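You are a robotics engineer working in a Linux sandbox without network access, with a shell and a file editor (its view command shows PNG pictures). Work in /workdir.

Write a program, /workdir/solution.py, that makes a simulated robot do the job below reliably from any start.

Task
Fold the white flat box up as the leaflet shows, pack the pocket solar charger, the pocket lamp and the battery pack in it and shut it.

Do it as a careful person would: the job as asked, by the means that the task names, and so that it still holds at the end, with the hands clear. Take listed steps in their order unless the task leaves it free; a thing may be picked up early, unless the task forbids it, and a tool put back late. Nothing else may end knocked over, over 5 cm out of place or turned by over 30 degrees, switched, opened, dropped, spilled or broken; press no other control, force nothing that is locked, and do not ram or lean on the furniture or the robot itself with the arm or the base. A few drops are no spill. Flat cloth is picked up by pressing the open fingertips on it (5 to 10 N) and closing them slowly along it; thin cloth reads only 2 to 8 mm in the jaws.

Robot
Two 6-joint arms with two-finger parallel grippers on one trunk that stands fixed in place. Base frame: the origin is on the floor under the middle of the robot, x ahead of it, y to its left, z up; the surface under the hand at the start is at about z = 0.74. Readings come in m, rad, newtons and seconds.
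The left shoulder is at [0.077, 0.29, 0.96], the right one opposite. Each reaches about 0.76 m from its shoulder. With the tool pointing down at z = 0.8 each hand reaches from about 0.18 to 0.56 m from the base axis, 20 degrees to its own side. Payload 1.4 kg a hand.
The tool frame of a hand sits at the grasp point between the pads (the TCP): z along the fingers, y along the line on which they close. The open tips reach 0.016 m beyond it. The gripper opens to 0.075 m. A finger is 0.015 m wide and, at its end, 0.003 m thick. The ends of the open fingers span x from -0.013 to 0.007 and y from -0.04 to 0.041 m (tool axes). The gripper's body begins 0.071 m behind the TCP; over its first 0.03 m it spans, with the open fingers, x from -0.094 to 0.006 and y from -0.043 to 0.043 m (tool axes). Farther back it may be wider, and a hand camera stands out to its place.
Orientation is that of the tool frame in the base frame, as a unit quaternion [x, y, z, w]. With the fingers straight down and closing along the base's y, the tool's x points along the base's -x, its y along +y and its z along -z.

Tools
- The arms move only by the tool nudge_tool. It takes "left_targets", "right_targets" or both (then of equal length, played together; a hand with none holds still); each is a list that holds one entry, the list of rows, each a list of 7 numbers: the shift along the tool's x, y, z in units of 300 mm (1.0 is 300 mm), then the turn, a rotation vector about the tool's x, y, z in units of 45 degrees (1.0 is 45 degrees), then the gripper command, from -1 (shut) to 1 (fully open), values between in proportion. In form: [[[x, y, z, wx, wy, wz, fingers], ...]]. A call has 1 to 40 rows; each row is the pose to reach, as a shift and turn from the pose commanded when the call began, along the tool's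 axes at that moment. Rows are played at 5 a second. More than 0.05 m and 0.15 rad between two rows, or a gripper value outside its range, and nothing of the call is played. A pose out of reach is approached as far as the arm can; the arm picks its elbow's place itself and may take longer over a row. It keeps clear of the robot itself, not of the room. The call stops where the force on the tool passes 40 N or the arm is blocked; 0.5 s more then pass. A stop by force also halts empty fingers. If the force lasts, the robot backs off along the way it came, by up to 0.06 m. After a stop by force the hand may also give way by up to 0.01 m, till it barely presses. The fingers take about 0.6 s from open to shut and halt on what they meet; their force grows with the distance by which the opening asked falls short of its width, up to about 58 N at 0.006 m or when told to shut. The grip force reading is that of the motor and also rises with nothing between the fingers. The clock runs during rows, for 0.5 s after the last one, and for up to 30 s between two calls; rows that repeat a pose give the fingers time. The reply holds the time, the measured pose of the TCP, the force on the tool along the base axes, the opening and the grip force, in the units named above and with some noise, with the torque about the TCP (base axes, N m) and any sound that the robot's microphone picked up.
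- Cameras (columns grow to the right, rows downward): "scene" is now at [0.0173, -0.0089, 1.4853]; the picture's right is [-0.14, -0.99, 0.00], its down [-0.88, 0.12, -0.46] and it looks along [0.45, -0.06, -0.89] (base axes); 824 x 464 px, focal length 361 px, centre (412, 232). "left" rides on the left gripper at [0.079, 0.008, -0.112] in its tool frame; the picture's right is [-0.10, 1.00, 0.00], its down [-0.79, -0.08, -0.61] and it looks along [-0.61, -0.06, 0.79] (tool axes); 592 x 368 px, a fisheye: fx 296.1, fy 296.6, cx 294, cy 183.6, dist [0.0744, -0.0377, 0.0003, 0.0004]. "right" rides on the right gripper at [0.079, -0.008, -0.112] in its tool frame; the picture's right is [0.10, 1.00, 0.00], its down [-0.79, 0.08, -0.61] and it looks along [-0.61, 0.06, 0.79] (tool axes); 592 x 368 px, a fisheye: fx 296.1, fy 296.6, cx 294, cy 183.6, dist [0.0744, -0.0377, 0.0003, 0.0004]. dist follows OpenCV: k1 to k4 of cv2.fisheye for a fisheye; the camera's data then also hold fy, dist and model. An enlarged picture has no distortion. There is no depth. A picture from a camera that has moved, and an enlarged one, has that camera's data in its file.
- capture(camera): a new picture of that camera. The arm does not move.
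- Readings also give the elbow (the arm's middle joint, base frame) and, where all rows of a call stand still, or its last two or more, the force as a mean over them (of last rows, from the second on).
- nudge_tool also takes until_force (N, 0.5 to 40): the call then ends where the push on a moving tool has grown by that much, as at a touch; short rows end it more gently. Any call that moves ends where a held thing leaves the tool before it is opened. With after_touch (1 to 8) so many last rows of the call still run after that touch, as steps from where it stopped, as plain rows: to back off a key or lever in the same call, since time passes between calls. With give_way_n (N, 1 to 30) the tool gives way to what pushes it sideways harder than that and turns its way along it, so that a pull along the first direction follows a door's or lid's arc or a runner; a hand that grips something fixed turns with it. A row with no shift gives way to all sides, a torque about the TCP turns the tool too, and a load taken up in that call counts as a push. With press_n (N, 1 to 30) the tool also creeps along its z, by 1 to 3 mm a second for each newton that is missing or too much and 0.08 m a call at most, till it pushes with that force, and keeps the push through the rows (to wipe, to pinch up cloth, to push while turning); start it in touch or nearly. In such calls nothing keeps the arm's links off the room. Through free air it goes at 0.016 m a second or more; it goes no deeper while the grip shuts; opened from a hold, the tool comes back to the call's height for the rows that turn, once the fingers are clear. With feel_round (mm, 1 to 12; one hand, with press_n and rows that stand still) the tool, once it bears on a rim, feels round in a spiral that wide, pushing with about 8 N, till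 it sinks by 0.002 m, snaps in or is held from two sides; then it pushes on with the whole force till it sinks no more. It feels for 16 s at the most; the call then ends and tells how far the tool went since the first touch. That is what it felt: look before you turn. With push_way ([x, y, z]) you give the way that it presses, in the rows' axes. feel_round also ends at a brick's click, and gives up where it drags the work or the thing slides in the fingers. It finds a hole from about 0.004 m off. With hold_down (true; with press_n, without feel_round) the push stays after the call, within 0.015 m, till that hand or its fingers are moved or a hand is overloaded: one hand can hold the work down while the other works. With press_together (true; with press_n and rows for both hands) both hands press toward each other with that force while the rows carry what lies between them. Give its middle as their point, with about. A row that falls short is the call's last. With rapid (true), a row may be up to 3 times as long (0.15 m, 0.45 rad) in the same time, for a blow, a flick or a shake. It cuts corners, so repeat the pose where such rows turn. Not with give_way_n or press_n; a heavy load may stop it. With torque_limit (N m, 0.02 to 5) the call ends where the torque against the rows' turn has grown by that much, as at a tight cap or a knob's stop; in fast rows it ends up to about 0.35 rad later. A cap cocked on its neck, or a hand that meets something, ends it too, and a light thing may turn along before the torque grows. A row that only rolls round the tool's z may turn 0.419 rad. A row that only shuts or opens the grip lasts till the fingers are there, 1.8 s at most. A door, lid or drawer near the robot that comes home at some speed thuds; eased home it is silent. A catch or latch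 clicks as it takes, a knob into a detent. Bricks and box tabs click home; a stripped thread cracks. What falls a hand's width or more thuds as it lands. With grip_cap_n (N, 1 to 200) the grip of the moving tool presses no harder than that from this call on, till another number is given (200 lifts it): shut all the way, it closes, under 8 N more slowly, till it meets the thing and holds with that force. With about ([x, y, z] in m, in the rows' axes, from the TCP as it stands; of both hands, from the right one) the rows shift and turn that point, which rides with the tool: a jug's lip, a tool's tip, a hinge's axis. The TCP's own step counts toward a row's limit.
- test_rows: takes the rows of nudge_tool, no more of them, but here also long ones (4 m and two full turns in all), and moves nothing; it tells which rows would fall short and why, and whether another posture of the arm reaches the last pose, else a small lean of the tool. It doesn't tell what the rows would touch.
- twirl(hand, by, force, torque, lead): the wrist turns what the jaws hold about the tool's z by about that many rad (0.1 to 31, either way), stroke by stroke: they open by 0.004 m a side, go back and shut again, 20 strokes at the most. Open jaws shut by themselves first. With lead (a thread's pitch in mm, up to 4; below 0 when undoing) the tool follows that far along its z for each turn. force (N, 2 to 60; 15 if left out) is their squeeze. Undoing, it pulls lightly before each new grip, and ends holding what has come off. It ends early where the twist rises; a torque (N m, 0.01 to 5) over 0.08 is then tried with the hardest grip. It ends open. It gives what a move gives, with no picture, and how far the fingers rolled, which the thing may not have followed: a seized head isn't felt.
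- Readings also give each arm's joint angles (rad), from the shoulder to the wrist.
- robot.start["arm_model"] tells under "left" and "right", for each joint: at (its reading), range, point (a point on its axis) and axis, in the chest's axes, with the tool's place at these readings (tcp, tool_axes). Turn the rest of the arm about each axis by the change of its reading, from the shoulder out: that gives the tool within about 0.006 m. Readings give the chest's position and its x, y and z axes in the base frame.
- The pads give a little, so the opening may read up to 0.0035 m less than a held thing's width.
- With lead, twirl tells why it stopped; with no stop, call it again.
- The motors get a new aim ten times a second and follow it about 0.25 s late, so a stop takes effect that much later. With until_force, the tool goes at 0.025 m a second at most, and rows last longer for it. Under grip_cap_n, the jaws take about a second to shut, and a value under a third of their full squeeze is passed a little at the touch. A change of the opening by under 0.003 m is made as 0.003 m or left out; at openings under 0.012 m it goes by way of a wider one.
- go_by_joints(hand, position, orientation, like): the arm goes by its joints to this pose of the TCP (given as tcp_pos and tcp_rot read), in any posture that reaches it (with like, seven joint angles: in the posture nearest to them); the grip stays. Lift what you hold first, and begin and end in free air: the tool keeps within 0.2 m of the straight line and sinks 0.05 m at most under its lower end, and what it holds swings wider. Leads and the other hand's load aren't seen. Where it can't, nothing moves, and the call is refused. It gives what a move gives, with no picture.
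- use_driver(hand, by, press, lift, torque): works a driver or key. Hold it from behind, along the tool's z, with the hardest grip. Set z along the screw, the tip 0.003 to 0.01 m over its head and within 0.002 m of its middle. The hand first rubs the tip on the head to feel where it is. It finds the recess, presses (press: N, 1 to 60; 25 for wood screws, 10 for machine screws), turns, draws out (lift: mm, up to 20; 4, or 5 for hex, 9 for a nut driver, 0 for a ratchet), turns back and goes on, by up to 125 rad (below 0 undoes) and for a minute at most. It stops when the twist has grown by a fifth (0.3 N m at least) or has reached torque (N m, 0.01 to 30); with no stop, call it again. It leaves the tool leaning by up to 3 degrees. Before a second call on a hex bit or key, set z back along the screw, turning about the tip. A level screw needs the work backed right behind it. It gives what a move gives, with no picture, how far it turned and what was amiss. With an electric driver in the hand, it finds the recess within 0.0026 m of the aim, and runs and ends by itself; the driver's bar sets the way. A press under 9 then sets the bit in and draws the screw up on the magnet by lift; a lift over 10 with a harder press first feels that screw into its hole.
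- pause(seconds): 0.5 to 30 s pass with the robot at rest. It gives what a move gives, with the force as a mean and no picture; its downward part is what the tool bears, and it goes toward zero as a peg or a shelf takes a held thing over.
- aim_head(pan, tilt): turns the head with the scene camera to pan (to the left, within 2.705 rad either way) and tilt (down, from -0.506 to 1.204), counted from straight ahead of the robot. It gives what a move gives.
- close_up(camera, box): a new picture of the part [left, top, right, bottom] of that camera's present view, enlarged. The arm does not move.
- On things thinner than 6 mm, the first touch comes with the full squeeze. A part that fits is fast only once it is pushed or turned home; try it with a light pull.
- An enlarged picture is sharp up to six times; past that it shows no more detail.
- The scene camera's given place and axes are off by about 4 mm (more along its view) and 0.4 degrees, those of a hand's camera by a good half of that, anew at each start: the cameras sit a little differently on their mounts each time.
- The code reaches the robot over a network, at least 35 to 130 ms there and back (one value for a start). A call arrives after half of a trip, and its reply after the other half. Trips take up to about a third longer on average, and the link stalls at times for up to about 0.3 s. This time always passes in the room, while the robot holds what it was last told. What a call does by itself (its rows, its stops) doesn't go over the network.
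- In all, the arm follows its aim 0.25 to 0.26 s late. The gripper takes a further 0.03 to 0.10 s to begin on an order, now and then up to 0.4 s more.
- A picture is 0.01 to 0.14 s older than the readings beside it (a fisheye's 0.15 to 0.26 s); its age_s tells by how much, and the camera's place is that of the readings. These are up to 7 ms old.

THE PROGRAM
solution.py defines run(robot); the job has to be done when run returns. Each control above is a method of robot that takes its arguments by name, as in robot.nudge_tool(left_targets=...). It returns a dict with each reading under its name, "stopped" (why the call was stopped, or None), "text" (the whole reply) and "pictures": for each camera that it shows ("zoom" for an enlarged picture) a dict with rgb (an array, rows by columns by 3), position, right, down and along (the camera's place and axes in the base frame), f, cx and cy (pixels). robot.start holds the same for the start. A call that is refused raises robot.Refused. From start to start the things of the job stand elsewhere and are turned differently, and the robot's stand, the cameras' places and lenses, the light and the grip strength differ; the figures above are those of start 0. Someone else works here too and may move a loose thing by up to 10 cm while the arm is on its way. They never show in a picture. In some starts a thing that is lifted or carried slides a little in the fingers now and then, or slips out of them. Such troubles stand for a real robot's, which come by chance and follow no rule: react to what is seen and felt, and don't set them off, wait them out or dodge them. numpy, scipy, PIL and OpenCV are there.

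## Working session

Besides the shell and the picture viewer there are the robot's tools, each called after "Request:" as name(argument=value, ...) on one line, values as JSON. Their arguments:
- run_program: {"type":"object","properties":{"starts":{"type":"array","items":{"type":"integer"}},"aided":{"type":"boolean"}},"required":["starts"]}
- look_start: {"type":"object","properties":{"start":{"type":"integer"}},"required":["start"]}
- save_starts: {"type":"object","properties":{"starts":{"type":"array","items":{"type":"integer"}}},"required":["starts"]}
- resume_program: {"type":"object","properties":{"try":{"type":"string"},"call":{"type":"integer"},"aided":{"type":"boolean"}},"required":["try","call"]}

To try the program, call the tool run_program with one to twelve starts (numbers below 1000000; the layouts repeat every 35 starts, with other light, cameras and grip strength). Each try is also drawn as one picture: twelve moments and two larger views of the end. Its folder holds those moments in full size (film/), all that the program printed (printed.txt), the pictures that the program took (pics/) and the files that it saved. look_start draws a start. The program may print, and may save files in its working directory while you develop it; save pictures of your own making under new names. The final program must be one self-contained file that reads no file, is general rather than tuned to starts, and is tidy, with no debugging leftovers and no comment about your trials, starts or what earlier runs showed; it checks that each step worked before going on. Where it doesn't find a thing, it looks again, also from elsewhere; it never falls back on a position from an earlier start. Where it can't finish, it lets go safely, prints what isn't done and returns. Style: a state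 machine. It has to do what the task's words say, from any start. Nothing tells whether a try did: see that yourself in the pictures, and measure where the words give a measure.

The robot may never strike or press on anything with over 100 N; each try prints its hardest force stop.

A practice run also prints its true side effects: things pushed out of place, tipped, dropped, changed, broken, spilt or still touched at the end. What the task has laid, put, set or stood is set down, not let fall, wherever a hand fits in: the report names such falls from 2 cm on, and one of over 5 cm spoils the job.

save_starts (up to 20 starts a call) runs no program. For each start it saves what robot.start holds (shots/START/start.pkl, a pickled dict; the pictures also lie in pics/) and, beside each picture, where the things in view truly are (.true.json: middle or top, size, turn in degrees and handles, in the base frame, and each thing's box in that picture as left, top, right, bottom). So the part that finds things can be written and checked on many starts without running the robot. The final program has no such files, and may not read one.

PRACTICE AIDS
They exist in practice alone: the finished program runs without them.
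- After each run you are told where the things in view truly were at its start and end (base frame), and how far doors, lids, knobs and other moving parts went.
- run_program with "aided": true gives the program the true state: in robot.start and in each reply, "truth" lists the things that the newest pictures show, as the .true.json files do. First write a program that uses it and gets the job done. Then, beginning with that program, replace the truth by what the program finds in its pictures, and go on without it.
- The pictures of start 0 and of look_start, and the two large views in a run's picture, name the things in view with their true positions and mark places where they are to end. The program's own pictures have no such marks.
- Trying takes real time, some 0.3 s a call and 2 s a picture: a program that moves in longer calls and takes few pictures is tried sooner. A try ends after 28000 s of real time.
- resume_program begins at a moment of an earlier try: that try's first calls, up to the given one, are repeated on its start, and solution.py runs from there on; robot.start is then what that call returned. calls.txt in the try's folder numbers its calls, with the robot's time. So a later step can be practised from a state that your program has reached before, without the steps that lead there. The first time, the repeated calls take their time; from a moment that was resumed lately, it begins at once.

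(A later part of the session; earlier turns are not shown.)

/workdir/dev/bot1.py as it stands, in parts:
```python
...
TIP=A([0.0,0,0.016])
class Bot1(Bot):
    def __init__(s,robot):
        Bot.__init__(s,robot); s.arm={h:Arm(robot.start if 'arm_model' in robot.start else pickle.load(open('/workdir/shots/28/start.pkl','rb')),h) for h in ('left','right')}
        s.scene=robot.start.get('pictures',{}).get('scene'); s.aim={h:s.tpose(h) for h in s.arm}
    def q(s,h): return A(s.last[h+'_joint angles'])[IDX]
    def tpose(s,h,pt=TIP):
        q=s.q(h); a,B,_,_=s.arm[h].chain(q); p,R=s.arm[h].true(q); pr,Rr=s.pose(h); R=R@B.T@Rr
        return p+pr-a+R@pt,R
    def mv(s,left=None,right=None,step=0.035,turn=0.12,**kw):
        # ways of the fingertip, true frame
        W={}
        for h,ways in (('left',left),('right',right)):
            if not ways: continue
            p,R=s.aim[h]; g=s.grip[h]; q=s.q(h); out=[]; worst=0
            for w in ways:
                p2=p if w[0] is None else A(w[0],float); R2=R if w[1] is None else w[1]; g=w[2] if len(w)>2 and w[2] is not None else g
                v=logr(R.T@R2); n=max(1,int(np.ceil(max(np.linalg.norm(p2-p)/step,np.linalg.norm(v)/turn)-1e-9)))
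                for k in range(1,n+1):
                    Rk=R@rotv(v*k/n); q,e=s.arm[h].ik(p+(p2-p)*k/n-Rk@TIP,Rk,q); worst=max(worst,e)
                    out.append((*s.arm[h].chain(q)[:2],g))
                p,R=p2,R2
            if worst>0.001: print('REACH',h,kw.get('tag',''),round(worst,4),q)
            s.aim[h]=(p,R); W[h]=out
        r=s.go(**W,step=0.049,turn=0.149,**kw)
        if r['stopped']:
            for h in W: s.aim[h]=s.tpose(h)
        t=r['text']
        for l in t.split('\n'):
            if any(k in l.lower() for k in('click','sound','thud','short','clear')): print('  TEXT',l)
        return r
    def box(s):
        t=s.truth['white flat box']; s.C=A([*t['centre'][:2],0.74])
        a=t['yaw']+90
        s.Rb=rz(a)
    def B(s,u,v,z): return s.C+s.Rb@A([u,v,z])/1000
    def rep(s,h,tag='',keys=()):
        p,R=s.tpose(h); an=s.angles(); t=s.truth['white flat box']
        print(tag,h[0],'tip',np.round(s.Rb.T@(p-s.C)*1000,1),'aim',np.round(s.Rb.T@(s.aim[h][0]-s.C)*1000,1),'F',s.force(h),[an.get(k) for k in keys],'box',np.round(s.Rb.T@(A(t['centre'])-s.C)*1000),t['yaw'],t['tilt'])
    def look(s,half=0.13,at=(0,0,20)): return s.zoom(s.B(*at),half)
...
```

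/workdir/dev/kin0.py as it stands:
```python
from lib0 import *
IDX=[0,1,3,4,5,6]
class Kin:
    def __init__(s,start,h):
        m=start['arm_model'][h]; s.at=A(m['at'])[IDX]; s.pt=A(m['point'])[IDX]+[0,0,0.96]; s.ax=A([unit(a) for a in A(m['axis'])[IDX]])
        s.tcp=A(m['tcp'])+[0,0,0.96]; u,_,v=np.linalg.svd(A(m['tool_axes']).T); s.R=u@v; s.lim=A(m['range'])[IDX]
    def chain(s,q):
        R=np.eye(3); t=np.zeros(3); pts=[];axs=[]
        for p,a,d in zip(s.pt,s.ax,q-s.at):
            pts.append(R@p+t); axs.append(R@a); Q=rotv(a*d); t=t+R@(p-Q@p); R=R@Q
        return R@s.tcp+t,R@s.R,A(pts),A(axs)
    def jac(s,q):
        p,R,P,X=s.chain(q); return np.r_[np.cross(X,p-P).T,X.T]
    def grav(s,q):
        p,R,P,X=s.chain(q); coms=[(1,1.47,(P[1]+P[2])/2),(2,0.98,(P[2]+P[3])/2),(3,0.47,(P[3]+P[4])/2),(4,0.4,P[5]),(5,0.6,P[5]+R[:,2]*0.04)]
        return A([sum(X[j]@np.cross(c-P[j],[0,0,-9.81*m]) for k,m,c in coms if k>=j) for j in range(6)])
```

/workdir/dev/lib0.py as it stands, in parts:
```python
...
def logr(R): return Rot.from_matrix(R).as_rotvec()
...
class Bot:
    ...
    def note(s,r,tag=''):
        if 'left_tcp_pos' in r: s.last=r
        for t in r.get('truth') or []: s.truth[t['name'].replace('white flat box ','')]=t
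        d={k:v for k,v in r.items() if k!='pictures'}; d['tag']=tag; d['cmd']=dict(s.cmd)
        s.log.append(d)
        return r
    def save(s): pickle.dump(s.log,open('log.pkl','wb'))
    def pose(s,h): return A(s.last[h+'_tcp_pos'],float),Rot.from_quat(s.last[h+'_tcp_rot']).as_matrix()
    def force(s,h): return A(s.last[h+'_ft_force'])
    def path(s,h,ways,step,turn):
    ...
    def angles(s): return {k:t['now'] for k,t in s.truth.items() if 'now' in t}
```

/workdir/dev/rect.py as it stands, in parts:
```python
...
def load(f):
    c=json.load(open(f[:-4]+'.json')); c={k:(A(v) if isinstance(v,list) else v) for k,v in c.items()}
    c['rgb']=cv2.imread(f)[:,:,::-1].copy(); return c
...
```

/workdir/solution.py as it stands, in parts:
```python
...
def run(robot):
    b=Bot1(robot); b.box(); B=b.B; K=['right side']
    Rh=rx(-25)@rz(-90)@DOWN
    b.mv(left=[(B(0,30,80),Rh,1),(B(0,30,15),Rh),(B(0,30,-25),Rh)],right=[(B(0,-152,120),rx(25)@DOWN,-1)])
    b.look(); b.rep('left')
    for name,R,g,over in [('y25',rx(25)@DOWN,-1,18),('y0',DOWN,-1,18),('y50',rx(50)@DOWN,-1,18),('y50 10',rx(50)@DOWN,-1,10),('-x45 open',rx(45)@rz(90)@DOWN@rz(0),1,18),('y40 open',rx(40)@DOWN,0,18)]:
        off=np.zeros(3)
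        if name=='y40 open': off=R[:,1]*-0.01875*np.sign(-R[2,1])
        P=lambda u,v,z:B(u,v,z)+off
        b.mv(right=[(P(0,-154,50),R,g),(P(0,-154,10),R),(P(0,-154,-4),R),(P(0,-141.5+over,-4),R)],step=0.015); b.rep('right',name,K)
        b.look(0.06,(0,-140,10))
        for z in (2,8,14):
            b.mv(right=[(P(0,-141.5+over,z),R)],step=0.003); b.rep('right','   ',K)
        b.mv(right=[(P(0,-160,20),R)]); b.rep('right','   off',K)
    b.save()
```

View /workdir/pics/a.png

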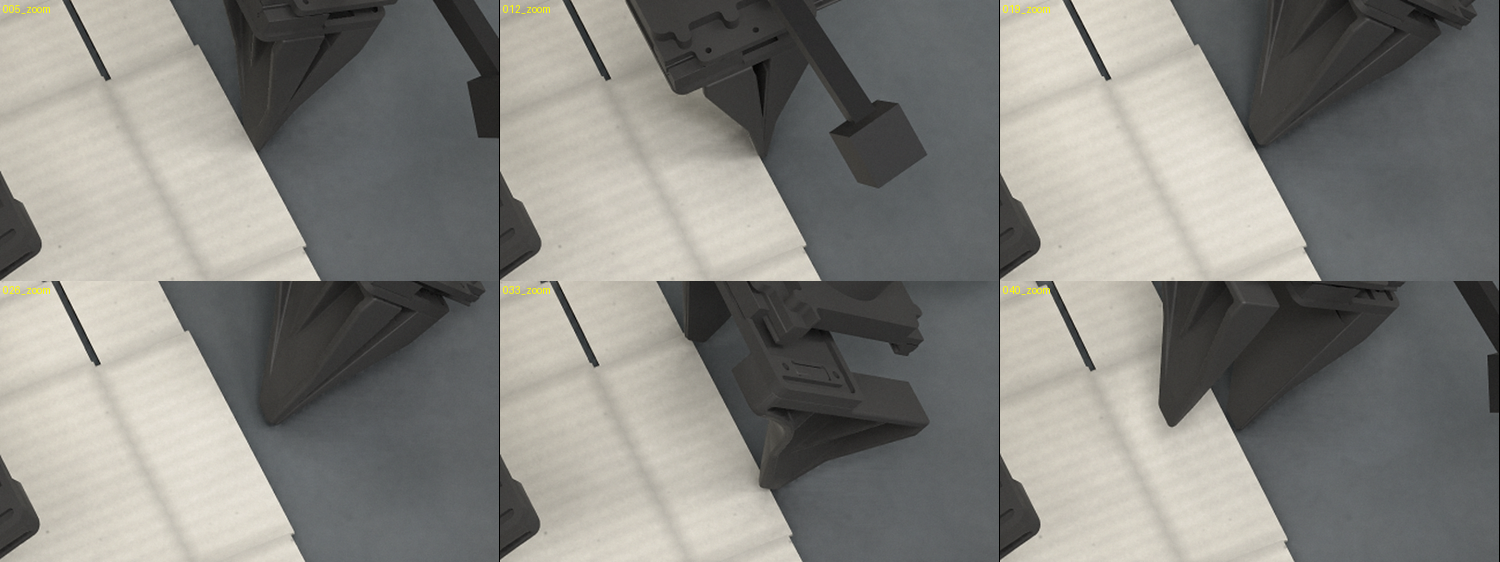

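```bash
cd /workdir; cat > dev/stiff.py <<'E'
import sys; sys.path.insert(0,'/workdir/dev')
from bot1 import *
start=pickle.load(open('shots/28/start.pkl','rb'))
X=[];Y=[]
for run in sys.argv[1:]:
    for d in pickle.load(open(f'runs/{run}/log.pkl','rb')):
        if d['stopped']: break
        if 'left_tcp_pos' not in d: continue
        for h in ('left','right'):
            K=Kin(start,h); q=A(d[h+'_joint angles'])[IDX]; J=K.jac(q)
            p=A(d[h+'_tcp_pos']); R=Rot.from_quat(d[h+'_tcp_rot']).as_matrix(); c,C=d['cmd'][h]
            dq=np.linalg.solve(J,np.r_[p-c,logr(R@C.T)]); tau=J.T@np.r_[d[h+'_ft_force'],d[h+'_wrist_torque']]
            X.append(dq); Y.append(tau)
X=A(X);Y=A(Y)
for j in range(6):
    m=abs(X[:,j])>np.percentile(abs(X[:,j]),50)
    k=(X[m,j]@Y[m,j])/(X[m,j]@X[m,j]); print(j,round(k,1),'max tau',abs(Y[:,j]).max().round(2),'res',np.std(Y[m,j]-k*X[m,j]).round(3),'dq pct',np.degrees(np.percentile(abs(X[:,j]),[25,50,75,100])).round(2))
E
python3 dev/stiff.py 007_start63 008_start63; python3 - <<'E'
import pickle
for d in pickle.load(open('/workdir/runs/008_start63/log.pkl','rb')):
    if d['stopped']: print(d['text'][:1500]); break
E
```

```text
0 56.4 max tau 2.32 res 0.31 dq pct [0.03 0.06 0.12 1.72]
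1 79.6 max tau 5.09 res 0.312 dq pct [0.34 0.57 1.7  3.35]
2 71.1 max tau 2.09 res 0.256 dq pct [0.2  0.41 0.65 1.25]
3 8.1 max tau 0.77 res 0.171 dq pct [0.15 0.47 2.07 4.15]
4 12.4 max tau 0.77 res 0.128 dq pct [0.07 0.11 0.29 2.98]
5 9.0 max tau 0.23 res 0.043 dq pct [0.16 0.24 0.37 1.35]
clock: 21.7
left_tcp_pos: [0.3715, -0.0691, 0.7728]
left_tcp_rot: [0.67, 0.698, -0.165, 0.19]
left_ft_force: [-0.4, 0.8, 0.5]
left_wrist_torque: [-0.02, 0.02, 0.01]
left_grip_width: 0.075
left_gripper_force: 0.0
left_joint angles: [0.819, 0.787, 0.0, 1.607, 0.333, 1.267, -0.648]
left_elbow: [0.201, 0.149, 1.146]
right_tcp_pos: [0.3791, -0.2454, 0.7582]
right_tcp_rot: [0.02, 0.902, 0.431, 0.006]
right_ft_force: [0.0, 0.1, 0.3]
right_wrist_torque: [-0.01, 0.02, -0.03]
right_grip_width: 0.0
right_gripper_force: 0.0
right_joint angles: [-0.209, 0.873, 0.0, 1.824, 0.658, 0.698, -0.265]
right_elbow: [0.277, -0.3459, 1.13]
right joints allow a turn about the tool's z of: [2.443, -1.745]
chest position: [-0.0, 0.0001, 0.96]
chest axes: [[1.0, 0.0, 0.0], [0.0, 1.0, 0.0], [0.0, 0.0, 1.0]]
head pan, tilt: [-0.429, 1.201]
stops so far: 1, the hardest at 40 N
stopped in row 15 (right hand): the force on the tool passed its limit at 40 N (the readings are from after the stop); the commanded pose is now the measured one
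```

```bash
cd /workdir; python3 - <<'E'
s=open('dev/bot1.py').read()
s=s.replace("s.aim={h:s.tpose(h) for h in s.arm}","s.aim={h:s.tpose(h) for h in s.arm}; s.F={h:np.zeros(3) for h in s.arm}")
s=s.replace("q=s.q(h); out=[]; worst=0","q=s.q(h); out=[]; worst=0; F=s.F[h]")
s=s.replace("v=logr(R.T@R2); n=max(1,int(np.ceil(max(np.linalg.norm(p2-p)/step,np.linalg.norm(v)/turn)-1e-9)))",
"F2=A(w[3],float) if len(w)>3 else np.zeros(3)\n                v=logr(R.T@R2); n=max(1,int(np.ceil(max(np.linalg.norm(p2-p)/step,np.linalg.norm(v)/turn,np.linalg.norm(F2-F)/5)-1e-9)))")
s=s.replace("out.append((*s.arm[h].chain(q)[:2],g))","a,Ra,P,X=s.arm[h].chain(q); tau=np.cross(X,a+Ra@TIP-P)@(F+(F2-F)*k/n)\n                    out.append((*s.arm[h].chain(q+tau/KP)[:2],g))")
s=s.replace("p,R=p2,R2\n","p,R,F=p2,R2,F2\n            s.F[h]=F\n")
s=s.replace("for h in W: s.aim[h]=s.tpose(h)","for h in s.arm: s.aim[h]=s.tpose(h); s.F[h]=np.zeros(3); s.cmd[h]=s.pose(h)")
s=s.replace("TIP=A(","KP=A([80,80,80,10,10,10.])\nTIP=A(")
open('dev/bot1.py','w').write(s)
E
cat > dev/e6.py <<'E'
import sys; sys.path.insert(0,'/workdir/dev')
from bot1 import *
def run(robot):
    b=Bot1(robot); b.box(); B=b.B; K=['right side']
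    Rh=rx(-25)@rz(-90)@DOWN
    b.mv(left=[(B(0,30,80),Rh,1),(B(0,30,15),Rh),(B(0,30,3),Rh),(B(0,30,3),Rh,1,[0,0,-18])],right=[(B(0,-152,120),rx(10)@DOWN,-1)])
    b.look(); b.rep('left')
    R=rx(10)@DOWN
    b.mv(right=[(B(0,-150,50),R),(B(0,-150,10),R),(B(0,-150,-1),R,-1,[0,0,-2]),(B(0,-142,-1),R,-1,[0,2,-2]),(B(0,-142,-1),R,-1,[0,10,-2])],step=0.015); b.rep('right','',K)
    arc=lambda a,r:B(0,-96.5-r*np.cos(np.radians(a)),-1+r*np.sin(np.radians(a)))
    for a,f in ((3,10),(7,10),(12,10),(18,8),(25,6),(35,4),(45,3)):
        t=np.radians(a); F=f*A([0,np.cos(t),-np.sin(t)])+1.5*A([0,np.sin(t),np.cos(t)])
        b.mv(right=[(arc(a,45.5),R,-1,F)]); b.rep('right',a,K)
    b.look(0.08,(0,-120,10))
    b.mv(right=[(B(0,-165,30),R)]); b.rep('right','off',K)
    R=rx(35)@DOWN
    b.mv(right=[(B(0,-150,5),R),(B(0,-135,8),R),(B(0,-120,22),R)],step=0.01); b.rep('right','under',K)
    for v in (-100,-90,-80,-70,-60):
        b.mv(right=[(B(0,v,24),R,-1,[0,2,0])],step=0.01); b.rep('right','in',K)
        if v==-80: b.look(0.08,(0,-120,10))
        b.mv(right=[(B(0,-135,22),R)],step=0.01); b.rep('right','off',K)
    b.look()
    b.note(robot.pause(seconds=20)); b.rep('right','wait',K)
    b.save()
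E
cp dev/e6.py solution.py
```

```text
(no output)
```

Request:
run_program(starts=[63], aided=true)

```text
start 63: the program ran to its end; ended at 55 s after 26 calls; force stops 0; side effects: pk box is still touched; picture: runs/009_start63/film.png
truly, at the start (base frame, m): white flat box middle [0.378, -0.088, 0.741], turned -90.0 degrees; pocket solar charger middle [0.356, 0.105, 0.748], turned 56.0 degrees; white flat box inside top [0.38, -0.088, 0.743], turned -90.0 degrees; pocket lamp middle [0.453, 0.107, 0.749], turned -126.0 degrees; battery pack middle [0.548, 0.113, 0.749], turned -26.0 degrees; white flat box front wall middle [0.299, -0.088, 0.741], turned to -0.0 degrees (shut 90.0, open 0.0); white flat box wall top middle [0.273, -0.088, 0.741], turned to -0.0 degrees (shut 90.0, open 0.0); white flat box inner wall middle [0.248, -0.088, 0.741], turned to -0.0 degrees (shut 90.0, open 0.0); white flat box right front ear middle [0.297, -0.207, 0.741], turned to -0.0 degrees (shut 90.0, open 0.0); white flat box right side middle [0.378, -0.207, 0.741], turned to 0.0 degrees (shut 90.0, open 0.0); white flat box left front ear middle [0.297, 0.031, 0.741], turned to -0.0 degrees (shut 90.0, open 0.0); white flat box back wall middle [0.458, -0.088, 0.741], turned to -0.0 degrees (shut 90.0, open 0.0); white flat box left side middle [0.378, 0.031, 0.741], turned to 0.0 degrees (shut 90.0, open 0.0); white flat box right back ear middle [0.457, -0.207, 0.741], turned to 0.0 degrees (shut 90.0, open 0.0); white flat box left back ear middle [0.457, 0.031, 0.741], turned to 0.0 degrees (shut 90.0, open 0.0); white flat box lid middle [0.532, -0.088, 0.741], turned to -0.0 degrees (shut 90.0, open 0.0)
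truly, at the end (base frame, m): white flat box middle [0.378, -0.088, 0.741], turned -90.0 degrees; pocket solar charger middle [0.356, 0.105, 0.748], turned 56.0 degrees; white flat box inside top [0.38, -0.088, 0.743], turned -90.0 degrees; pocket lamp middle [0.453, 0.107, 0.749], turned -126.0 degrees; battery pack middle [0.548, 0.113, 0.749], turned -26.0 degrees; white flat box right side middle [0.378, -0.207, 0.741], turned to 0.0 degrees (shut 90.0, open 0.0); white flat box left side middle [0.378, 0.031, 0.741], turned to 0.1 degrees (shut 90.0, open 0.0); white flat box front wall middle [0.299, -0.088, 0.741], turned to 0.0 degrees (shut 90.0, open 0.0); white flat box right back ear middle [0.457, -0.207, 0.742], turned to 0.0 degrees (shut 90.0, open 0.0); white flat box back wall middle [0.458, -0.088, 0.741], turned to 0.0 degrees (shut 90.0, open 0.0); white flat box right front ear middle [0.296, -0.207, 0.742], turned to 0.0 degrees (shut 90.0, open 0.0); white flat box wall top middle [0.273, -0.088, 0.742], turned to -0.0 degrees (shut 90.0, open 0.0); white flat box left back ear middle [0.457, 0.031, 0.742], turned to 0.0 degrees (shut 90.0, open 0.0); white flat box left front ear middle [0.296, 0.031, 0.742], turned to 0.0 degrees (shut 90.0, open 0.0); white flat box inner wall middle [0.248, -0.088, 0.742], turned to -0.0 degrees (shut 90.0, open 0.0); white flat box lid middle [0.532, -0.088, 0.742], turned to -0.0 degrees (shut 90.0, open 0.0)
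truly, parts that move: white flat box front wall turns from 90 (shut) to 0 (open) degrees: -0 at the start, -0 to -0 on the way, 0 at the end; white flat box wall top turns from 90 (shut) to 0 (open) degrees: -0 at the start, -0 to -0 on the way, -0 at the end; white flat box inner wall turns from 90 (shut) to 0 (open) degrees: -0 at the start, -0 to -0 on the way, -0 at the end; white flat box right front ear turns from 90 (shut) to 0 (open) degrees: -0 at the start, -0 to -0 on the way, 0 at the end; white flat box right side turns from 90 (shut) to 0 (open) degrees: 0 at the start, 0 to 6.4 on the way, 0 at the end; white flat box left front ear turns from 90 (shut) to 0 (open) degrees: -0 at the start, -0 to -0 on the way, 0 at the end; white flat box back wall turns from 90 (shut) to 0 (open) degrees: -0 at the start, -0 to -0 on the way, 0 at the end; white flat box left side turns from 90 (shut) to 0 (open) degrees: 0 at the start, 0 to 0.1 on the way, 0.1 at the end
 l tip [-3.3 33.5 -0.1] aim [ 0. 30.  3.] F [ 0.7 -0.4 17.2] [] box [0. 0. 1.] -90.0 0
 r tip [   1.5 -139.    -1.9] aim [   0. -142.   -1.] F [ -0.9 -10.9   0.4] [-0.0] box [0. 0. 1.] -90.0 0
3 r tip [   1.6 -138.9   -0.4] aim [   0.  -141.9    1.4] F [ 0.9 -9.4 -2. ] [1.1] box [0. 0. 1.] -90.0 0
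7 r tip [   1.7 -139.     0.6] aim [   0.  -141.7    4.5] F [ 1.3 -8.7 -1. ] [2.1] box [0. 0. 1.] -90.0 0
12 r tip [   1.4 -139.     3.6] aim [   0.  -141.     8.5] F [ 0.1 -8.2 -0.2] [6.4] box [0. 0. 1.] -90.0 0
18 r tip [  -1.9 -117.6   11.5] aim [   0.  -139.8   13.1] F [ 0.1  0.4 -0.2] [0.0] box [0. 0. 1.] -90.0 0
25 r tip [   0.7 -111.5   19.8] aim [   0.  -137.7   18.2] F [ 0.5  0.6 -0.1] [0.0] box [0. 0. 1.] -90.0 0
35 r tip [  -1.4 -116.8   24.1] aim [   0.  -133.8   25.1] F [ 0.1  0.4 -0.3] [0.0] box [0. 0. 1.] -90.0 0
45 r tip [  -2.2 -116.4   28.7] aim [   0.  -128.7   31.2] F [ 0.1 -0.2 -0.5] [0.0] box [0. 0. 1.] -90.0 0
off r tip [   0.7 -165.2   27.3] aim [   0. -165.   30.] F [-1.  -0.9  0.5] [0.0] box [0. 0. 1.] -90.0 0
under r tip [  -0.3 -122.1   19.2] aim [   0. -120.   22.] F [ 0.7 -0.6  0.8] [0.0] box [0. 0. 1.] -90.0 0
in r tip [ -1.8 -94.3  24.8] aim [   0. -100.   24.] F [0.4 0.  0.6] [0.0] box [0. 0. 1.] -90.0 0
off r tip [  -0.6 -133.    22.8] aim [   0. -135.   22.] F [-0.3 -0.2 -0.5] [0.0] box [0. 0. 1.] -90.0 0
in r tip [ -1.1 -84.5  26.1] aim [  0. -90.  24.] F [ 0.5  0.4 -1.4] [0.0] box [0. 0. 1.] -90.0 0
off r tip [  -0.4 -133.7   22.7] aim [   0. -135.   22.] F [ 1.  -0.7 -0.7] [0.0] box [0. 0. 1.] -90.0 0
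in r tip [ -0.9 -75.2  24.2] aim [  0. -80.  24.] F [ 1.   0.6 -0.3] [0.0] box [0. 0. 1.] -90.0 0
off r tip [   0.  -134.9   22.4] aim [   0. -135.   22.] F [-0.7  0.2 -0.4] [0.0] box [0. 0. 1.] -90.0 0
in r tip [  0.5 -62.9  25.4] aim [  0. -70.  24.] F [ 1.1  0.1 -0.7] [0.0] box [0. 0. 1.] -90.0 0
off r tip [   0.  -133.6   23.3] aim [   0. -135.   22.] F [0.3 0.  1. ] [0.0] box [0. 0. 1.] -90.0 0
in r tip [ -1.  -54.8  25.4] aim [  0. -60.  24.] F [-0.8 -0.6  0.2] [0.0] box [0. 0. 1.] -90.0 0
off r tip [   0.2 -133.2   24.3] aim [   0. -135.   22.] F [-0.3  0.5  0. ] [0.0] box [0. 0. 1.] -90.0 0
wait r tip [   0.7 -133.5   24.3] aim [   0. -135.   22.] F [-0.4  0.6  1. ] [0.0] box [0. 0. 1.] -90.0 0
```

```bash
cd /workdir; cat > dev/e7.py <<'E'
import sys; sys.path.insert(0,'/workdir/dev')
from bot1 import *
def run(robot):
    b=Bot1(robot); b.box(); B=b.B; K='right side'
    Rh=rx(-25)@rz(-90)@DOWN
    b.mv(left=[(B(0,40,80),Rh,1),(B(0,40,15),Rh),(B(0,40,3),Rh),(B(0,40,3),Rh,1,[0,0,-18])],right=[(B(0,-152,120),rx(10)@DOWN,-1)])
    b.look()
    for name,R,g,push,pt in [('y10',rx(10)@DOWN,-1,4,[0,0,0]),('y30',rx(30)@DOWN,-1,4,[0,0,0]),('y-10',rx(-10)@DOWN,-1,4,[0,0,0]),('pad15',rx(15)@DOWN,1,4,[0,-.038,0]),('pad40',rx(40)@DOWN,0,4,[0,-.019,0]),
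            ('+x',rz(-90)@DOWN,0,4,[0.006,0,0]),('-x0',rz(60)@DOWN,-1,4,[-0.005,0,0]),('y10 2N',rx(10)@DOWN,-1,2,[0,0,0])]:
        off=-R@A(pt); P=lambda u,v,z:B(u,v,z)+off
        b.mv(right=[(P(0,-152,50),R,g),(P(0,-152,10),R),(P(0,-152,-1),R,g,[0,0,-2]),(P(0,-143,-1),R,g,[0,1,-2]),(P(0,-143,-1),R,g,[0,push,-2])],step=0.025)
        o=[]
        def rec():
            p=(b.tpose('right')[0]-off-b.C)*1000; F=b.force('right'); o.append('%.1f,%.1f(%.0f,%.1f) %.1f'%(p[1],p[2],F[1],F[2],b.angles()[K]))
        rec()
        for a in (0,3,6,9,12,15,18,22,26):
            t=np.radians(a); F=push*A([0,np.cos(t),-np.sin(t)])+0.5*A([0,np.sin(t),np.cos(t)])
            b.mv(right=[(P(0,-96.5-46.5*np.cos(t),-1+46.5*np.sin(t)),R,g,F)]); rec()
            if a>8 and b.angles()[K]<2: break
        b.mv(right=[(P(0,-160,20),R)]); print(name,' | '.join(o),'off',b.angles()[K])
        if b.angles()[K]>1:
            b.mv(right=[(B(0,-160,40),DOWN,-1),(B(0,-130,40),DOWN),(B(0,-130,3),DOWN,-1,[0,0,-4]),(B(0,-130,30),DOWN)]); print('  flat',b.angles()[K])
    R=DOWN
    for nm,u0,v0 in (('card',-30,-70),('table',-30,-190)):
        b.mv(right=[(B(u0,v0,40),R,-1),(B(u0,v0,1),R),(B(u0,v0,1),R,-1,[0,0,-6])])
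        for u in (20,40,60,80): b.mv(right=[(B(u0+u,v0,1),R,-1,[0,0,-6])],step=0.005); b.rep('right',nm)
        b.mv(right=[(b.tpose('right')[0]+[0,0,0.02],R)])
    b.save()
E
cp dev/e7.py solution.py
```

```text
(no output)
```

Request:
run_program(starts=[63], aided=true)

```text
start 63: the program ran to its end; ended at 85 s after 69 calls; force stops 1, the hardest at 40 N; side effects: pk box is still touched; picture: runs/010_start63/film.png
truly, at the start (base frame, m): white flat box middle [0.378, -0.088, 0.741], turned -90.0 degrees; pocket solar charger middle [0.356, 0.105, 0.748], turned 56.0 degrees; white flat box inside top [0.38, -0.088, 0.743], turned -90.0 degrees; pocket lamp middle [0.453, 0.107, 0.749], turned -126.0 degrees; battery pack middle [0.548, 0.113, 0.749], turned -26.0 degrees; white flat box front wall middle [0.299, -0.088, 0.741], turned to -0.0 degrees (shut 90.0, open 0.0); white flat box wall top middle [0.273, -0.088, 0.741], turned to -0.0 degrees (shut 90.0, open 0.0); white flat box inner wall middle [0.248, -0.088, 0.741], turned to -0.0 degrees (shut 90.0, open 0.0); white flat box right front ear middle [0.297, -0.207, 0.741], turned to -0.0 degrees (shut 90.0, open 0.0); white flat box right side middle [0.378, -0.207, 0.741], turned to 0.0 degrees (shut 90.0, open 0.0); white flat box left front ear middle [0.297, 0.031, 0.741], turned to -0.0 degrees (shut 90.0, open 0.0); white flat box back wall middle [0.458, -0.088, 0.741], turned to -0.0 degrees (shut 90.0, open 0.0); white flat box left side middle [0.378, 0.031, 0.741], turned to 0.0 degrees (shut 90.0, open 0.0); white flat box right back ear middle [0.457, -0.207, 0.741], turned to 0.0 degrees (shut 90.0, open 0.0); white flat box left back ear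 middle [0.457, 0.031, 0.741], turned to 0.0 degrees (shut 90.0, open 0.0); white flat box lid middle [0.532, -0.088, 0.741], turned to -0.0 degrees (shut 90.0, open 0.0)
truly, at the end (base frame, m): white flat box middle [0.381, -0.083, 0.741], turned -89.0 degrees; pocket solar charger middle [0.356, 0.105, 0.748], turned 56.0 degrees; white flat box inside top [0.383, -0.083, 0.743], turned -89.0 degrees; pocket lamp middle [0.453, 0.107, 0.749], turned -126.0 degrees; battery pack middle [0.548, 0.113, 0.749], turned -26.0 degrees; white flat box left side middle [0.379, 0.037, 0.742], turned to 0.1 degrees (shut 90.0, open 0.0); white flat box right side middle [0.383, -0.202, 0.742], turned to 1.0 degrees (shut 90.0, open 0.0); white flat box front wall middle [0.302, -0.084, 0.742], turned to 0.0 degrees (shut 90.0, open 0.0); white flat box back wall middle [0.461, -0.081, 0.741], turned to 0.0 degrees (shut 90.0, open 0.0); white flat box left front ear middle [0.298, 0.035, 0.742], turned to 0.0 degrees (shut 90.0, open 0.0); white flat box wall top middle [0.276, -0.084, 0.742], turned to -0.0 degrees (shut 90.0, open 0.0); white flat box left back ear middle [0.458, 0.038, 0.742], turned to 0.1 degrees (shut 90.0, open 0.0); white flat box right front ear middle [0.301, -0.203, 0.742], turned to -0.0 degrees (shut 90.0, open 0.0); white flat box right back ear middle [0.462, -0.2, 0.742], turned to 0.0 degrees (shut 90.0, open 0.0); white flat box inner wall middle [0.251, -0.085, 0.742], turned to -0.0 degrees (shut 90.0, open 0.0); white flat box lid middle [0.535, -0.08, 0.742], turned to -0.0 degrees (shut 90.0, open 0.0)
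truly, parts that move: white flat box front wall turns from 90 (shut) to 0 (open) degrees: -0 at the start, -0 to -0 on the way, 0 at the end; white flat box wall top turns from 90 (shut) to 0 (open) degrees: -0 at the start, -0 to -0 on the way, -0 at the end; white flat box inner wall turns from 90 (shut) to 0 (open) degrees: -0 at the start, -0 to -0 on the way, -0 at the end; white flat box right front ear turns from 90 (shut) to 0 (open) degrees: -0 at the start, -0 to -0 on the way, -0 at the end; white flat box right side turns from 90 (shut) to 0 (open) degrees: 0 at the start, 0 to 6 on the way, 1 at the end; white flat box left front ear turns from 90 (shut) to 0 (open) degrees: -0 at the start, -0 to -0 on the way, 0 at the end; white flat box back wall turns from 90 (shut) to 0 (open) degrees: -0 at the start, -0 to 0.1 on the way, 0 at the end; white flat box left side turns from 90 (shut) to 0 (open) degrees: 0 at the start, 0 to 0.1 on the way, 0.1 at the end
y10 -141.3,-2.2(-4,2.4) -0.0 | -141.2,-1.7(-4,-1.5) 0.0 | -140.9,-0.8(-4,-0.3) 1.0 | -140.9,-0.4(-4,-0.5) 1.1 | -132.3,3.2(1,0.3) 1.2 off 1.2
  flat 1.2
y30 -141.4,-0.6(-4,2.4) 0.8 | -141.0,-0.2(-4,-0.8) 0.9 | -141.0,-0.1(-4,-1.2) 0.9 | -138.7,2.7(-1,0.3) 0.2 | -130.4,7.2(-0,-0.1) 0.1 off 0.1
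y-10 -141.7,-2.2(-5,-0.4) 0.5 | -142.0,-1.2(-4,0.0) 1.8 | -141.9,-0.9(-5,-1.1) 1.9 | -142.1,0.4(-3,-1.5) 3.4 | -141.7,1.1(-5,-0.4) 3.9 | -141.6,2.6(-4,-1.9) 6.0 | -140.2,4.6(-1,-0.1) 1.5 off 0.6
pad15 -139.7,-1.0(-4,0.2) 0.1 | -139.6,-0.3(-3,-0.9) 1.1 | -139.7,-0.2(-4,-0.3) 1.1 | -139.8,1.1(-4,-0.3) 2.5 | -139.8,2.7(-2,-1.8) 4.0 | -139.6,3.7(-2,-1.0) 5.6 | -128.7,8.2(0,0.0) 0.5 off 0.5
STOP  stopped in row 9 (right hand): the force on the tool passed its limit at 40 N (the readings are from after the stop); the commanded pose is now the measured one
pad40 -152.7,0.3(0,0.6) 0.5 | -130.9,7.8(-0,-0.6) 0.5 | -131.0,7.7(-1,0.6) 0.5 | -131.1,8.0(0,-0.1) 0.5 | -130.2,9.7(-1,0.1) 0.5 off 0.5
+x -135.6,-2.3(-2,2.7) 0.8 | -135.0,-1.0(-2,-0.8) 0.8 | -135.2,-0.6(-2,-0.7) 0.9 | -130.8,3.8(-1,-1.4) 1.4 | -128.0,5.7(0,-0.5) 1.4 off 1.4
  flat 1.4
-x0 -137.0,-2.8(-3,0.3) 1.2 | -136.7,-2.3(-1,0.6) 1.0 | -136.6,-1.5(-2,-1.0) 1.3 | -136.7,-0.3(-2,0.3) 2.3 | -135.9,0.7(-2,-0.5) 3.4 | -128.8,3.3(-1,-1.0) 1.0 off 1.0
y10 2N -138.0,-1.2(0,-0.8) 1.0 | -135.9,-0.5(0,-1.2) 1.0 | -136.0,-0.2(-0,-1.4) 1.0 | -135.7,1.8(0,0.0) 1.0 | -135.5,4.5(-0,-0.3) 1.0 off 1.0
card r tip [-28.4 -71.8  -0.4] aim [-10. -70.   1.] F [-3.4 -0.4  6.6] [] box [0. 6. 1.] -90.0 0
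card r tip [-23.6 -73.2   0.3] aim [ 10. -70.   1.] F [-4.2  0.   5. ] [] box [0. 6. 1.] -90.0 0
card r tip [ -9.5 -75.2   0.7] aim [ 30. -70.   1.] F [-4.2 -0.2  5.7] [] box [1. 6. 1.] -90.0 0
card r tip [ 10.2 -75.8   0.7] aim [ 50. -70.   1.] F [-3.9 -0.9  5.3] [] box [3. 5. 1.] -89.0 0
table r tip [ -28.5 -189.2   -2.6] aim [ -10. -190.    1.] F [-2.5  0.2  3.3] [] box [3. 5. 1.] -89.0 0
table r tip [ -26.6 -189.1   -1.9] aim [  10. -190.    1.] F [-2.6 -0.1  5.1] [] box [3. 5. 1.] -89.0 0
table r tip [ -11.2 -188.7   -2.1] aim [  30. -190.    1.] F [-3.5 -0.1  4.1] [] box [3. 5. 1.] -89.0 0
table r tip [   6.2 -188.7   -1.9] aim [  50. -190.    1.] F [-5.6  0.8  4.9] [] box [3. 5. 1.] -89.0 0
```

```bash
cd /workdir; head -c 1500 $(ls -d runs/* | tail -1)/printed.txt
```

```text
y10 -141.3,-2.2(-4,2.4) -0.0 | -141.2,-1.7(-4,-1.5) 0.0 | -140.9,-0.8(-4,-0.3) 1.0 | -140.9,-0.4(-4,-0.5) 1.1 | -132.3,3.2(1,0.3) 1.2 off 1.2
  flat 1.2
y30 -141.4,-0.6(-4,2.4) 0.8 | -141.0,-0.2(-4,-0.8) 0.9 | -141.0,-0.1(-4,-1.2) 0.9 | -138.7,2.7(-1,0.3) 0.2 | -130.4,7.2(-0,-0.1) 0.1 off 0.1
y-10 -141.7,-2.2(-5,-0.4) 0.5 | -142.0,-1.2(-4,0.0) 1.8 | -141.9,-0.9(-5,-1.1) 1.9 | -142.1,0.4(-3,-1.5) 3.4 | -141.7,1.1(-5,-0.4) 3.9 | -141.6,2.6(-4,-1.9) 6.0 | -140.2,4.6(-1,-0.1) 1.5 off 0.6
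pad15 -139.7,-1.0(-4,0.2) 0.1 | -139.6,-0.3(-3,-0.9) 1.1 | -139.7,-0.2(-4,-0.3) 1.1 | -139.8,1.1(-4,-0.3) 2.5 | -139.8,2.7(-2,-1.8) 4.0 | -139.6,3.7(-2,-1.0) 5.6 | -128.7,8.2(0,0.0) 0.5 off 0.5
STOP  stopped in row 9 (right hand): the force on the tool passed its limit at 40 N (the readings are from after the stop); the commanded pose is now the measured one
pad40 -152.7,0.3(0,0.6) 0.5 | -130.9,7.8(-0,-0.6) 0.5 | -131.0,7.7(-1,0.6) 0.5 | -131.1,8.0(0,-0.1) 0.5 | -130.2,9.7(-1,0.1) 0.5 off 0.5
+x -135.6,-2.3(-2,2.7) 0.8 | -135.0,-1.0(-2,-0.8) 0.8 | -135.2,-0.6(-2,-0.7) 0.9 | -130.8,3.8(-1,-1.4) 1.4 | -128.0,5.7(0,-0.5) 1.4 off 1.4
  flat 1.4
-x0 -137.0,-2.8(-3,0.3) 1.2 | -136.7,-2.3(-1,0.6) 1.0 | -136.6,-1.5(-2,-1.0) 1.3 | -136.7,-0.3(-2,0.3) 2.3 | -135.9,0.7(-2,-0.5) 3.4 | -128.8,3.3(-1,-1.0) 1.0 off 1.0
y10 2N -138.0,-1.2(0,-0.8) 1.0 | -135.9,-0.5(0,-1.2) 1.0 | -136.0,-0.2(-0,-1.4) 1.0 | -135.7,1.8(0,0.0) 1.0 | -135.5,4.5(-0,-0.3) 1.0 off 1.0
card r tip [-28.4 -71.8  -0.4] aim [-10. -70.   1.] F
```

```bash
cd /workdir; cat > dev/e8.py <<'E'
import sys; sys.path.insert(0,'/workdir/dev')
from bot1 import *
def run(robot):
    b=Bot1(robot); b.box(); B=b.B; K='right side'
    Rh=rx(-25)@rz(-90)@DOWN
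    b.mv(left=[(B(0,50,80),Rh,1),(B(0,50,15),Rh)],right=[(B(0,-152,120),rx(10)@DOWN,-1)])
    b.mv(left=[(B(0,50,3),Rh),(B(0,50,3),Rh,1,[0,0,-18])],step=0.004)
    b.look()
    for name,R,g,push,pt in [('pad35',rx(35)@DOWN,1,7,[0,-.038,0]),('pad25',rx(25)@DOWN,1,7,[0,-.038,0]),('pad15',rx(15)@DOWN,1,7,[0,-.038,0]),('pad7',rx(7)@DOWN,1,7,[0,-.038,0]),('pad7',rx(7)@DOWN,1,11,[0,-.038,0]),('y-10',rx(-10)@DOWN,-1,9,[0,0.002,0])]:
        off=-R@A(pt); P=lambda u,v,z:B(u,v,z)+off
        b.mv(right=[(P(0,-150,50),R,g),(P(0,-150,12),R)])
        b.mv(right=[(P(0,-150,-1),R,g,[0,0,-2]),(P(0,-141,-1),R,g,[0,1,-2]),(P(0,-141,-1),R,g,[0,push,-2])],step=0.004)
        o=[]
        def rec():
            p=(b.tpose('right')[0]-off-b.C)*1000; F=b.force('right'); o.append('%.1f,%.1f(%.0f,%.1f) %.1f'%(p[1],p[2],F[1],F[2],b.angles()[K])); return p
        p0=p=rec(); ok=True
        for z in (2,5,8,11,14,17,20,24):
            t=np.arcsin(max(0,p[2]-p0[2])/45)
            b.mv(right=[(P(0,-96-45*np.cos(t),z),R,g,[0,push*(1 if t<0.2 else 0.7),0])]); p=rec()
            if z>7 and b.angles()[K]<2: ok=False; break
        print(name,push,' | '.join(o))
        if ok: b.look(0.08,(0,-120,10))
        b.mv(right=[(P(0,-160,p[2]+3),R)]); print('  off',b.angles()[K])
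        if ok: break
    if ok:
        R=rx(40)@DOWN
        b.mv(right=[(B(0,-160,10),R,-1),(B(0,-150,2),R),(B(0,-135,2),R),(B(0,-120,22),R)],step=0.01); b.rep('right','under',[K])
        for v in (-110,-100,-90,-80,-70):
            b.mv(right=[(B(0,v,24),R,-1,[0,2,0])],step=0.01); b.rep('right','in',[K])
            b.mv(right=[(B(0,-135,15),R)],step=0.01); print('off',b.angles()[K])
    b.save()
E
cp dev/e8.py solution.py
```

```text
(no output)
```

Request:
run_program(starts=[63], aided=true)

```text
start 63: the program ran to its end; ended at 58 s after 52 calls; force stops 0; side effects: pk box is still touched; picture: runs/011_start63/film.png
truly, at the start (base frame, m): white flat box middle [0.378, -0.088, 0.741], turned -90.0 degrees; pocket solar charger middle [0.356, 0.105, 0.748], turned 56.0 degrees; white flat box inside top [0.38, -0.088, 0.743], turned -90.0 degrees; pocket lamp middle [0.453, 0.107, 0.749], turned -126.0 degrees; battery pack middle [0.548, 0.113, 0.749], turned -26.0 degrees; white flat box front wall middle [0.299, -0.088, 0.741], turned to -0.0 degrees (shut 90.0, open 0.0); white flat box wall top middle [0.273, -0.088, 0.741], turned to -0.0 degrees (shut 90.0, open 0.0); white flat box inner wall middle [0.248, -0.088, 0.741], turned to -0.0 degrees (shut 90.0, open 0.0); white flat box right front ear middle [0.297, -0.207, 0.741], turned to -0.0 degrees (shut 90.0, open 0.0); white flat box right side middle [0.378, -0.207, 0.741], turned to 0.0 degrees (shut 90.0, open 0.0); white flat box left front ear middle [0.297, 0.031, 0.741], turned to -0.0 degrees (shut 90.0, open 0.0); white flat box back wall middle [0.458, -0.088, 0.741], turned to -0.0 degrees (shut 90.0, open 0.0); white flat box left side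 middle [0.378, 0.031, 0.741], turned to 0.0 degrees (shut 90.0, open 0.0); white flat box right back ear middle [0.457, -0.207, 0.741], turned to 0.0 degrees (shut 90.0, open 0.0); white flat box left back ear middle [0.457, 0.031, 0.741], turned to 0.0 degrees (shut 90.0, open 0.0); white flat box lid middle [0.532, -0.088, 0.741], turned to -0.0 degrees (shut 90.0, open 0.0)
truly, at the end (base frame, m): white flat box middle [0.378, -0.087, 0.741], turned -90.0 degrees; pocket solar charger middle [0.356, 0.105, 0.748], turned 56.0 degrees; white flat box inside top [0.38, -0.087, 0.743], turned -90.0 degrees; pocket lamp middle [0.453, 0.107, 0.749], turned -126.0 degrees; battery pack middle [0.548, 0.113, 0.749], turned -26.0 degrees; white flat box right side middle [0.378, -0.207, 0.742], turned to 0.4 degrees (shut 90.0, open 0.0); white flat box left side middle [0.378, 0.032, 0.741], turned to 0.1 degrees (shut 90.0, open 0.0); white flat box right back ear middle [0.457, -0.206, 0.742], turned to 0.1 degrees (shut 90.0, open 0.0); white flat box right front ear middle [0.296, -0.206, 0.742], turned to 0.0 degrees (shut 90.0, open 0.0); white flat box front wall middle [0.299, -0.087, 0.742], turned to 0.0 degrees (shut 90.0, open 0.0); white flat box back wall middle [0.457, -0.087, 0.741], turned to 0.1 degrees (shut 90.0, open 0.0); white flat box left back ear middle [0.457, 0.032, 0.742], turned to 0.1 degrees (shut 90.0, open 0.0); white flat box left front ear middle [0.296, 0.032, 0.742], turned to 0.0 degrees (shut 90.0, open 0.0); white flat box wall top middle [0.273, -0.087, 0.742], turned to -0.0 degrees (shut 90.0, open 0.0); white flat box inner wall middle [0.248, -0.087, 0.742], turned to -0.0 degrees (shut 90.0, open 0.0); white flat box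 left lid wing middle [0.534, 0.021, 0.742], turned to 0.0 degrees (shut 90.0, open 0.0)
truly, parts that move: white flat box front wall turns from 90 (shut) to 0 (open) degrees: -0 at the start, -0 to -0 on the way, 0 at the end; white flat box wall top turns from 90 (shut) to 0 (open) degrees: -0 at the start, -0 to -0 on the way, -0 at the end; white flat box inner wall turns from 90 (shut) to 0 (open) degrees: -0 at the start, -0 to -0 on the way, -0 at the end; white flat box right front ear turns from 90 (shut) to 0 (open) degrees: -0 at the start, -0 to -0 on the way, 0 at the end; white flat box right side turns from 90 (shut) to 0 (open) degrees: 0 at the start, 0 to 14 on the way, 0.4 at the end; white flat box left front ear turns from 90 (shut) to 0 (open) degrees: -0 at the start, -0 to -0 on the way, 0 at the end; white flat box back wall turns from 90 (shut) to 0 (open) degrees: -0 at the start, -0 to 0.1 on the way, 0.1 at the end; white flat box left side turns from 90 (shut) to 0 (open) degrees: 0 at the start, 0 to 0.1 on the way, 0.1 at the end
pad35 7 -139.2,-0.0(-5,2.8) 0.0 | -138.7,0.8(-5,0.1) 0.3 | -120.4,12.8(0,-0.6) 0.4 | -122.7,14.3(1,-0.2) 0.4
  off 0.4
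pad25 7 -138.9,-0.6(-6,0.2) 0.2 | -138.8,1.2(-6,-1.5) 1.7 | -138.7,3.1(-6,-1.2) 4.6 | -138.5,5.7(-4,-2.8) 7.3 | -118.7,13.8(0,-0.2) 0.0
  off 0.0
pad15 7 -138.5,-1.3(-6,0.9) -0.0 | -138.4,-0.3(-6,-0.9) 0.6 | -138.6,1.9(-5,-0.7) 3.8 | -138.4,4.0(-5,-1.1) 6.1 | -138.1,6.8(-6,-1.7) 9.4 | -116.9,15.7(-0,-1.1) 0.0
  off 0.0
pad7 7 -138.1,-1.9(-7,0.5) 0.0 | -138.3,-1.1(-5,-1.4) 0.4 | -138.4,0.8(-6,-0.8) 2.8 | -138.1,2.9(-5,-1.7) 5.6 | -137.8,6.3(-6,-2.0) 9.6 | -137.4,8.2(-5,-3.1) 11.9 | -125.2,16.7(-0,-0.4) 0.0
  off 0.0
pad7 11 -136.7,-1.7(-10,2.1) 0.0 | -136.7,-1.0(-10,-1.3) 0.4 | -136.9,1.4(-8,-1.3) 3.3 | -136.8,4.1(-9,-0.9) 6.7 | -136.3,6.2(-10,-1.0) 9.6 | -136.0,9.2(-9,-1.0) 13.2 | -112.7,16.8(0,-0.7) 0.0
  off 0.0
y-10 9 -137.8,-3.1(-10,1.7) 0.0 | -137.8,-1.3(-8,-1.9) 1.4 | -137.3,1.2(-8,-1.1) 4.7 | -137.4,3.4(-7,-0.9) 7.7 | -136.7,6.8(-8,-1.8) 11.5 | -137.1,7.6(-5,-0.9) 10.9 | -136.4,10.0(-6,-3.1) 14.0 | -114.7,14.4(-0,-1.3) 0.4
  off 0.4
```

```bash
cd /workdir; cat > dev/e9.py <<'E'
import sys; sys.path.insert(0,'/workdir/dev')
from bot1 import *
def run(robot):
    b=Bot1(robot); b.box(); B=b.B; K='right front ear'
    Rh=rx(-25)@rz(-90)@DOWN
    R=ry(-7)@rz(90)@DOWN
    b.mv(left=[(B(0,70,80),Rh,1),(B(0,70,15),Rh)],right=[(B(-80,-115,120),R,1)])
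    b.mv(left=[(B(0,70,3),Rh),(B(0,70,3),Rh,1,[0,0,-18])],step=0.004)
    b.look()
    g=1; push=5; off=R[:,1]*0.038*np.sign(R[0,1]); P=lambda u,z:B(u,-116,z)+off
    b.mv(right=[(P(-118,50),R,g),(P(-118,12),R)])
    b.mv(right=[(P(-118,-1),R,g,[0,0,-2]),(P(-110,-1),R,g,[1,0,-2]),(P(-110,-1),R,g,[push,0,-2])],step=0.004)
    def rec(t=''):
        p=(b.tpose('right')[0]-off-b.C)*1000; F=b.force('right'); print(t,'%.1f,%.1f(%.1f,%.1f) %.1f side %.1f'%(p[0],p[2],F[0],F[2],b.angles()[K],b.angles()['right side'])); return p
    rec()
    for a in (4,8,13,18,24,30,36,42,48,54):
        t=np.radians(a); F=push*A([np.cos(t),0,-np.sin(t)])+min(a/15,1.2)*A([np.sin(t),0,np.cos(t)])
        b.mv(right=[(P(-53.2-57*np.cos(t),-1+57*np.sin(t)),R,g,F)]); p=rec(a)
        if a==30: b.look(0.08,(-80,-120,10))
    b.mv(right=[(P(p[0]-25,p[2]+5),R)]); rec('off')
    R=ry(-35)@rz(90)@DOWN; off=0
    b.mv(right=[(P(-140,60),R,-1),(P(-130,10),R)]); b.mv(right=[(P(-120,3),R),(P(-100,4),R),(P(-85,25),R)],step=0.007); rec('under')
    for u in (-75,-65,-55,-45,-35,-25):
        b.mv(right=[(P(u,27),R,-1,[1,0,0])],step=0.01); rec('in')
        b.mv(right=[(P(u-35,20),R)],step=0.01); rec('  off')
    b.look(0.08,(-80,-120,10))
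    b.note(robot.pause(seconds=20)); rec('wait')
    b.save()
E
cp dev/e9.py solution.py
```

```text
(no output)
```

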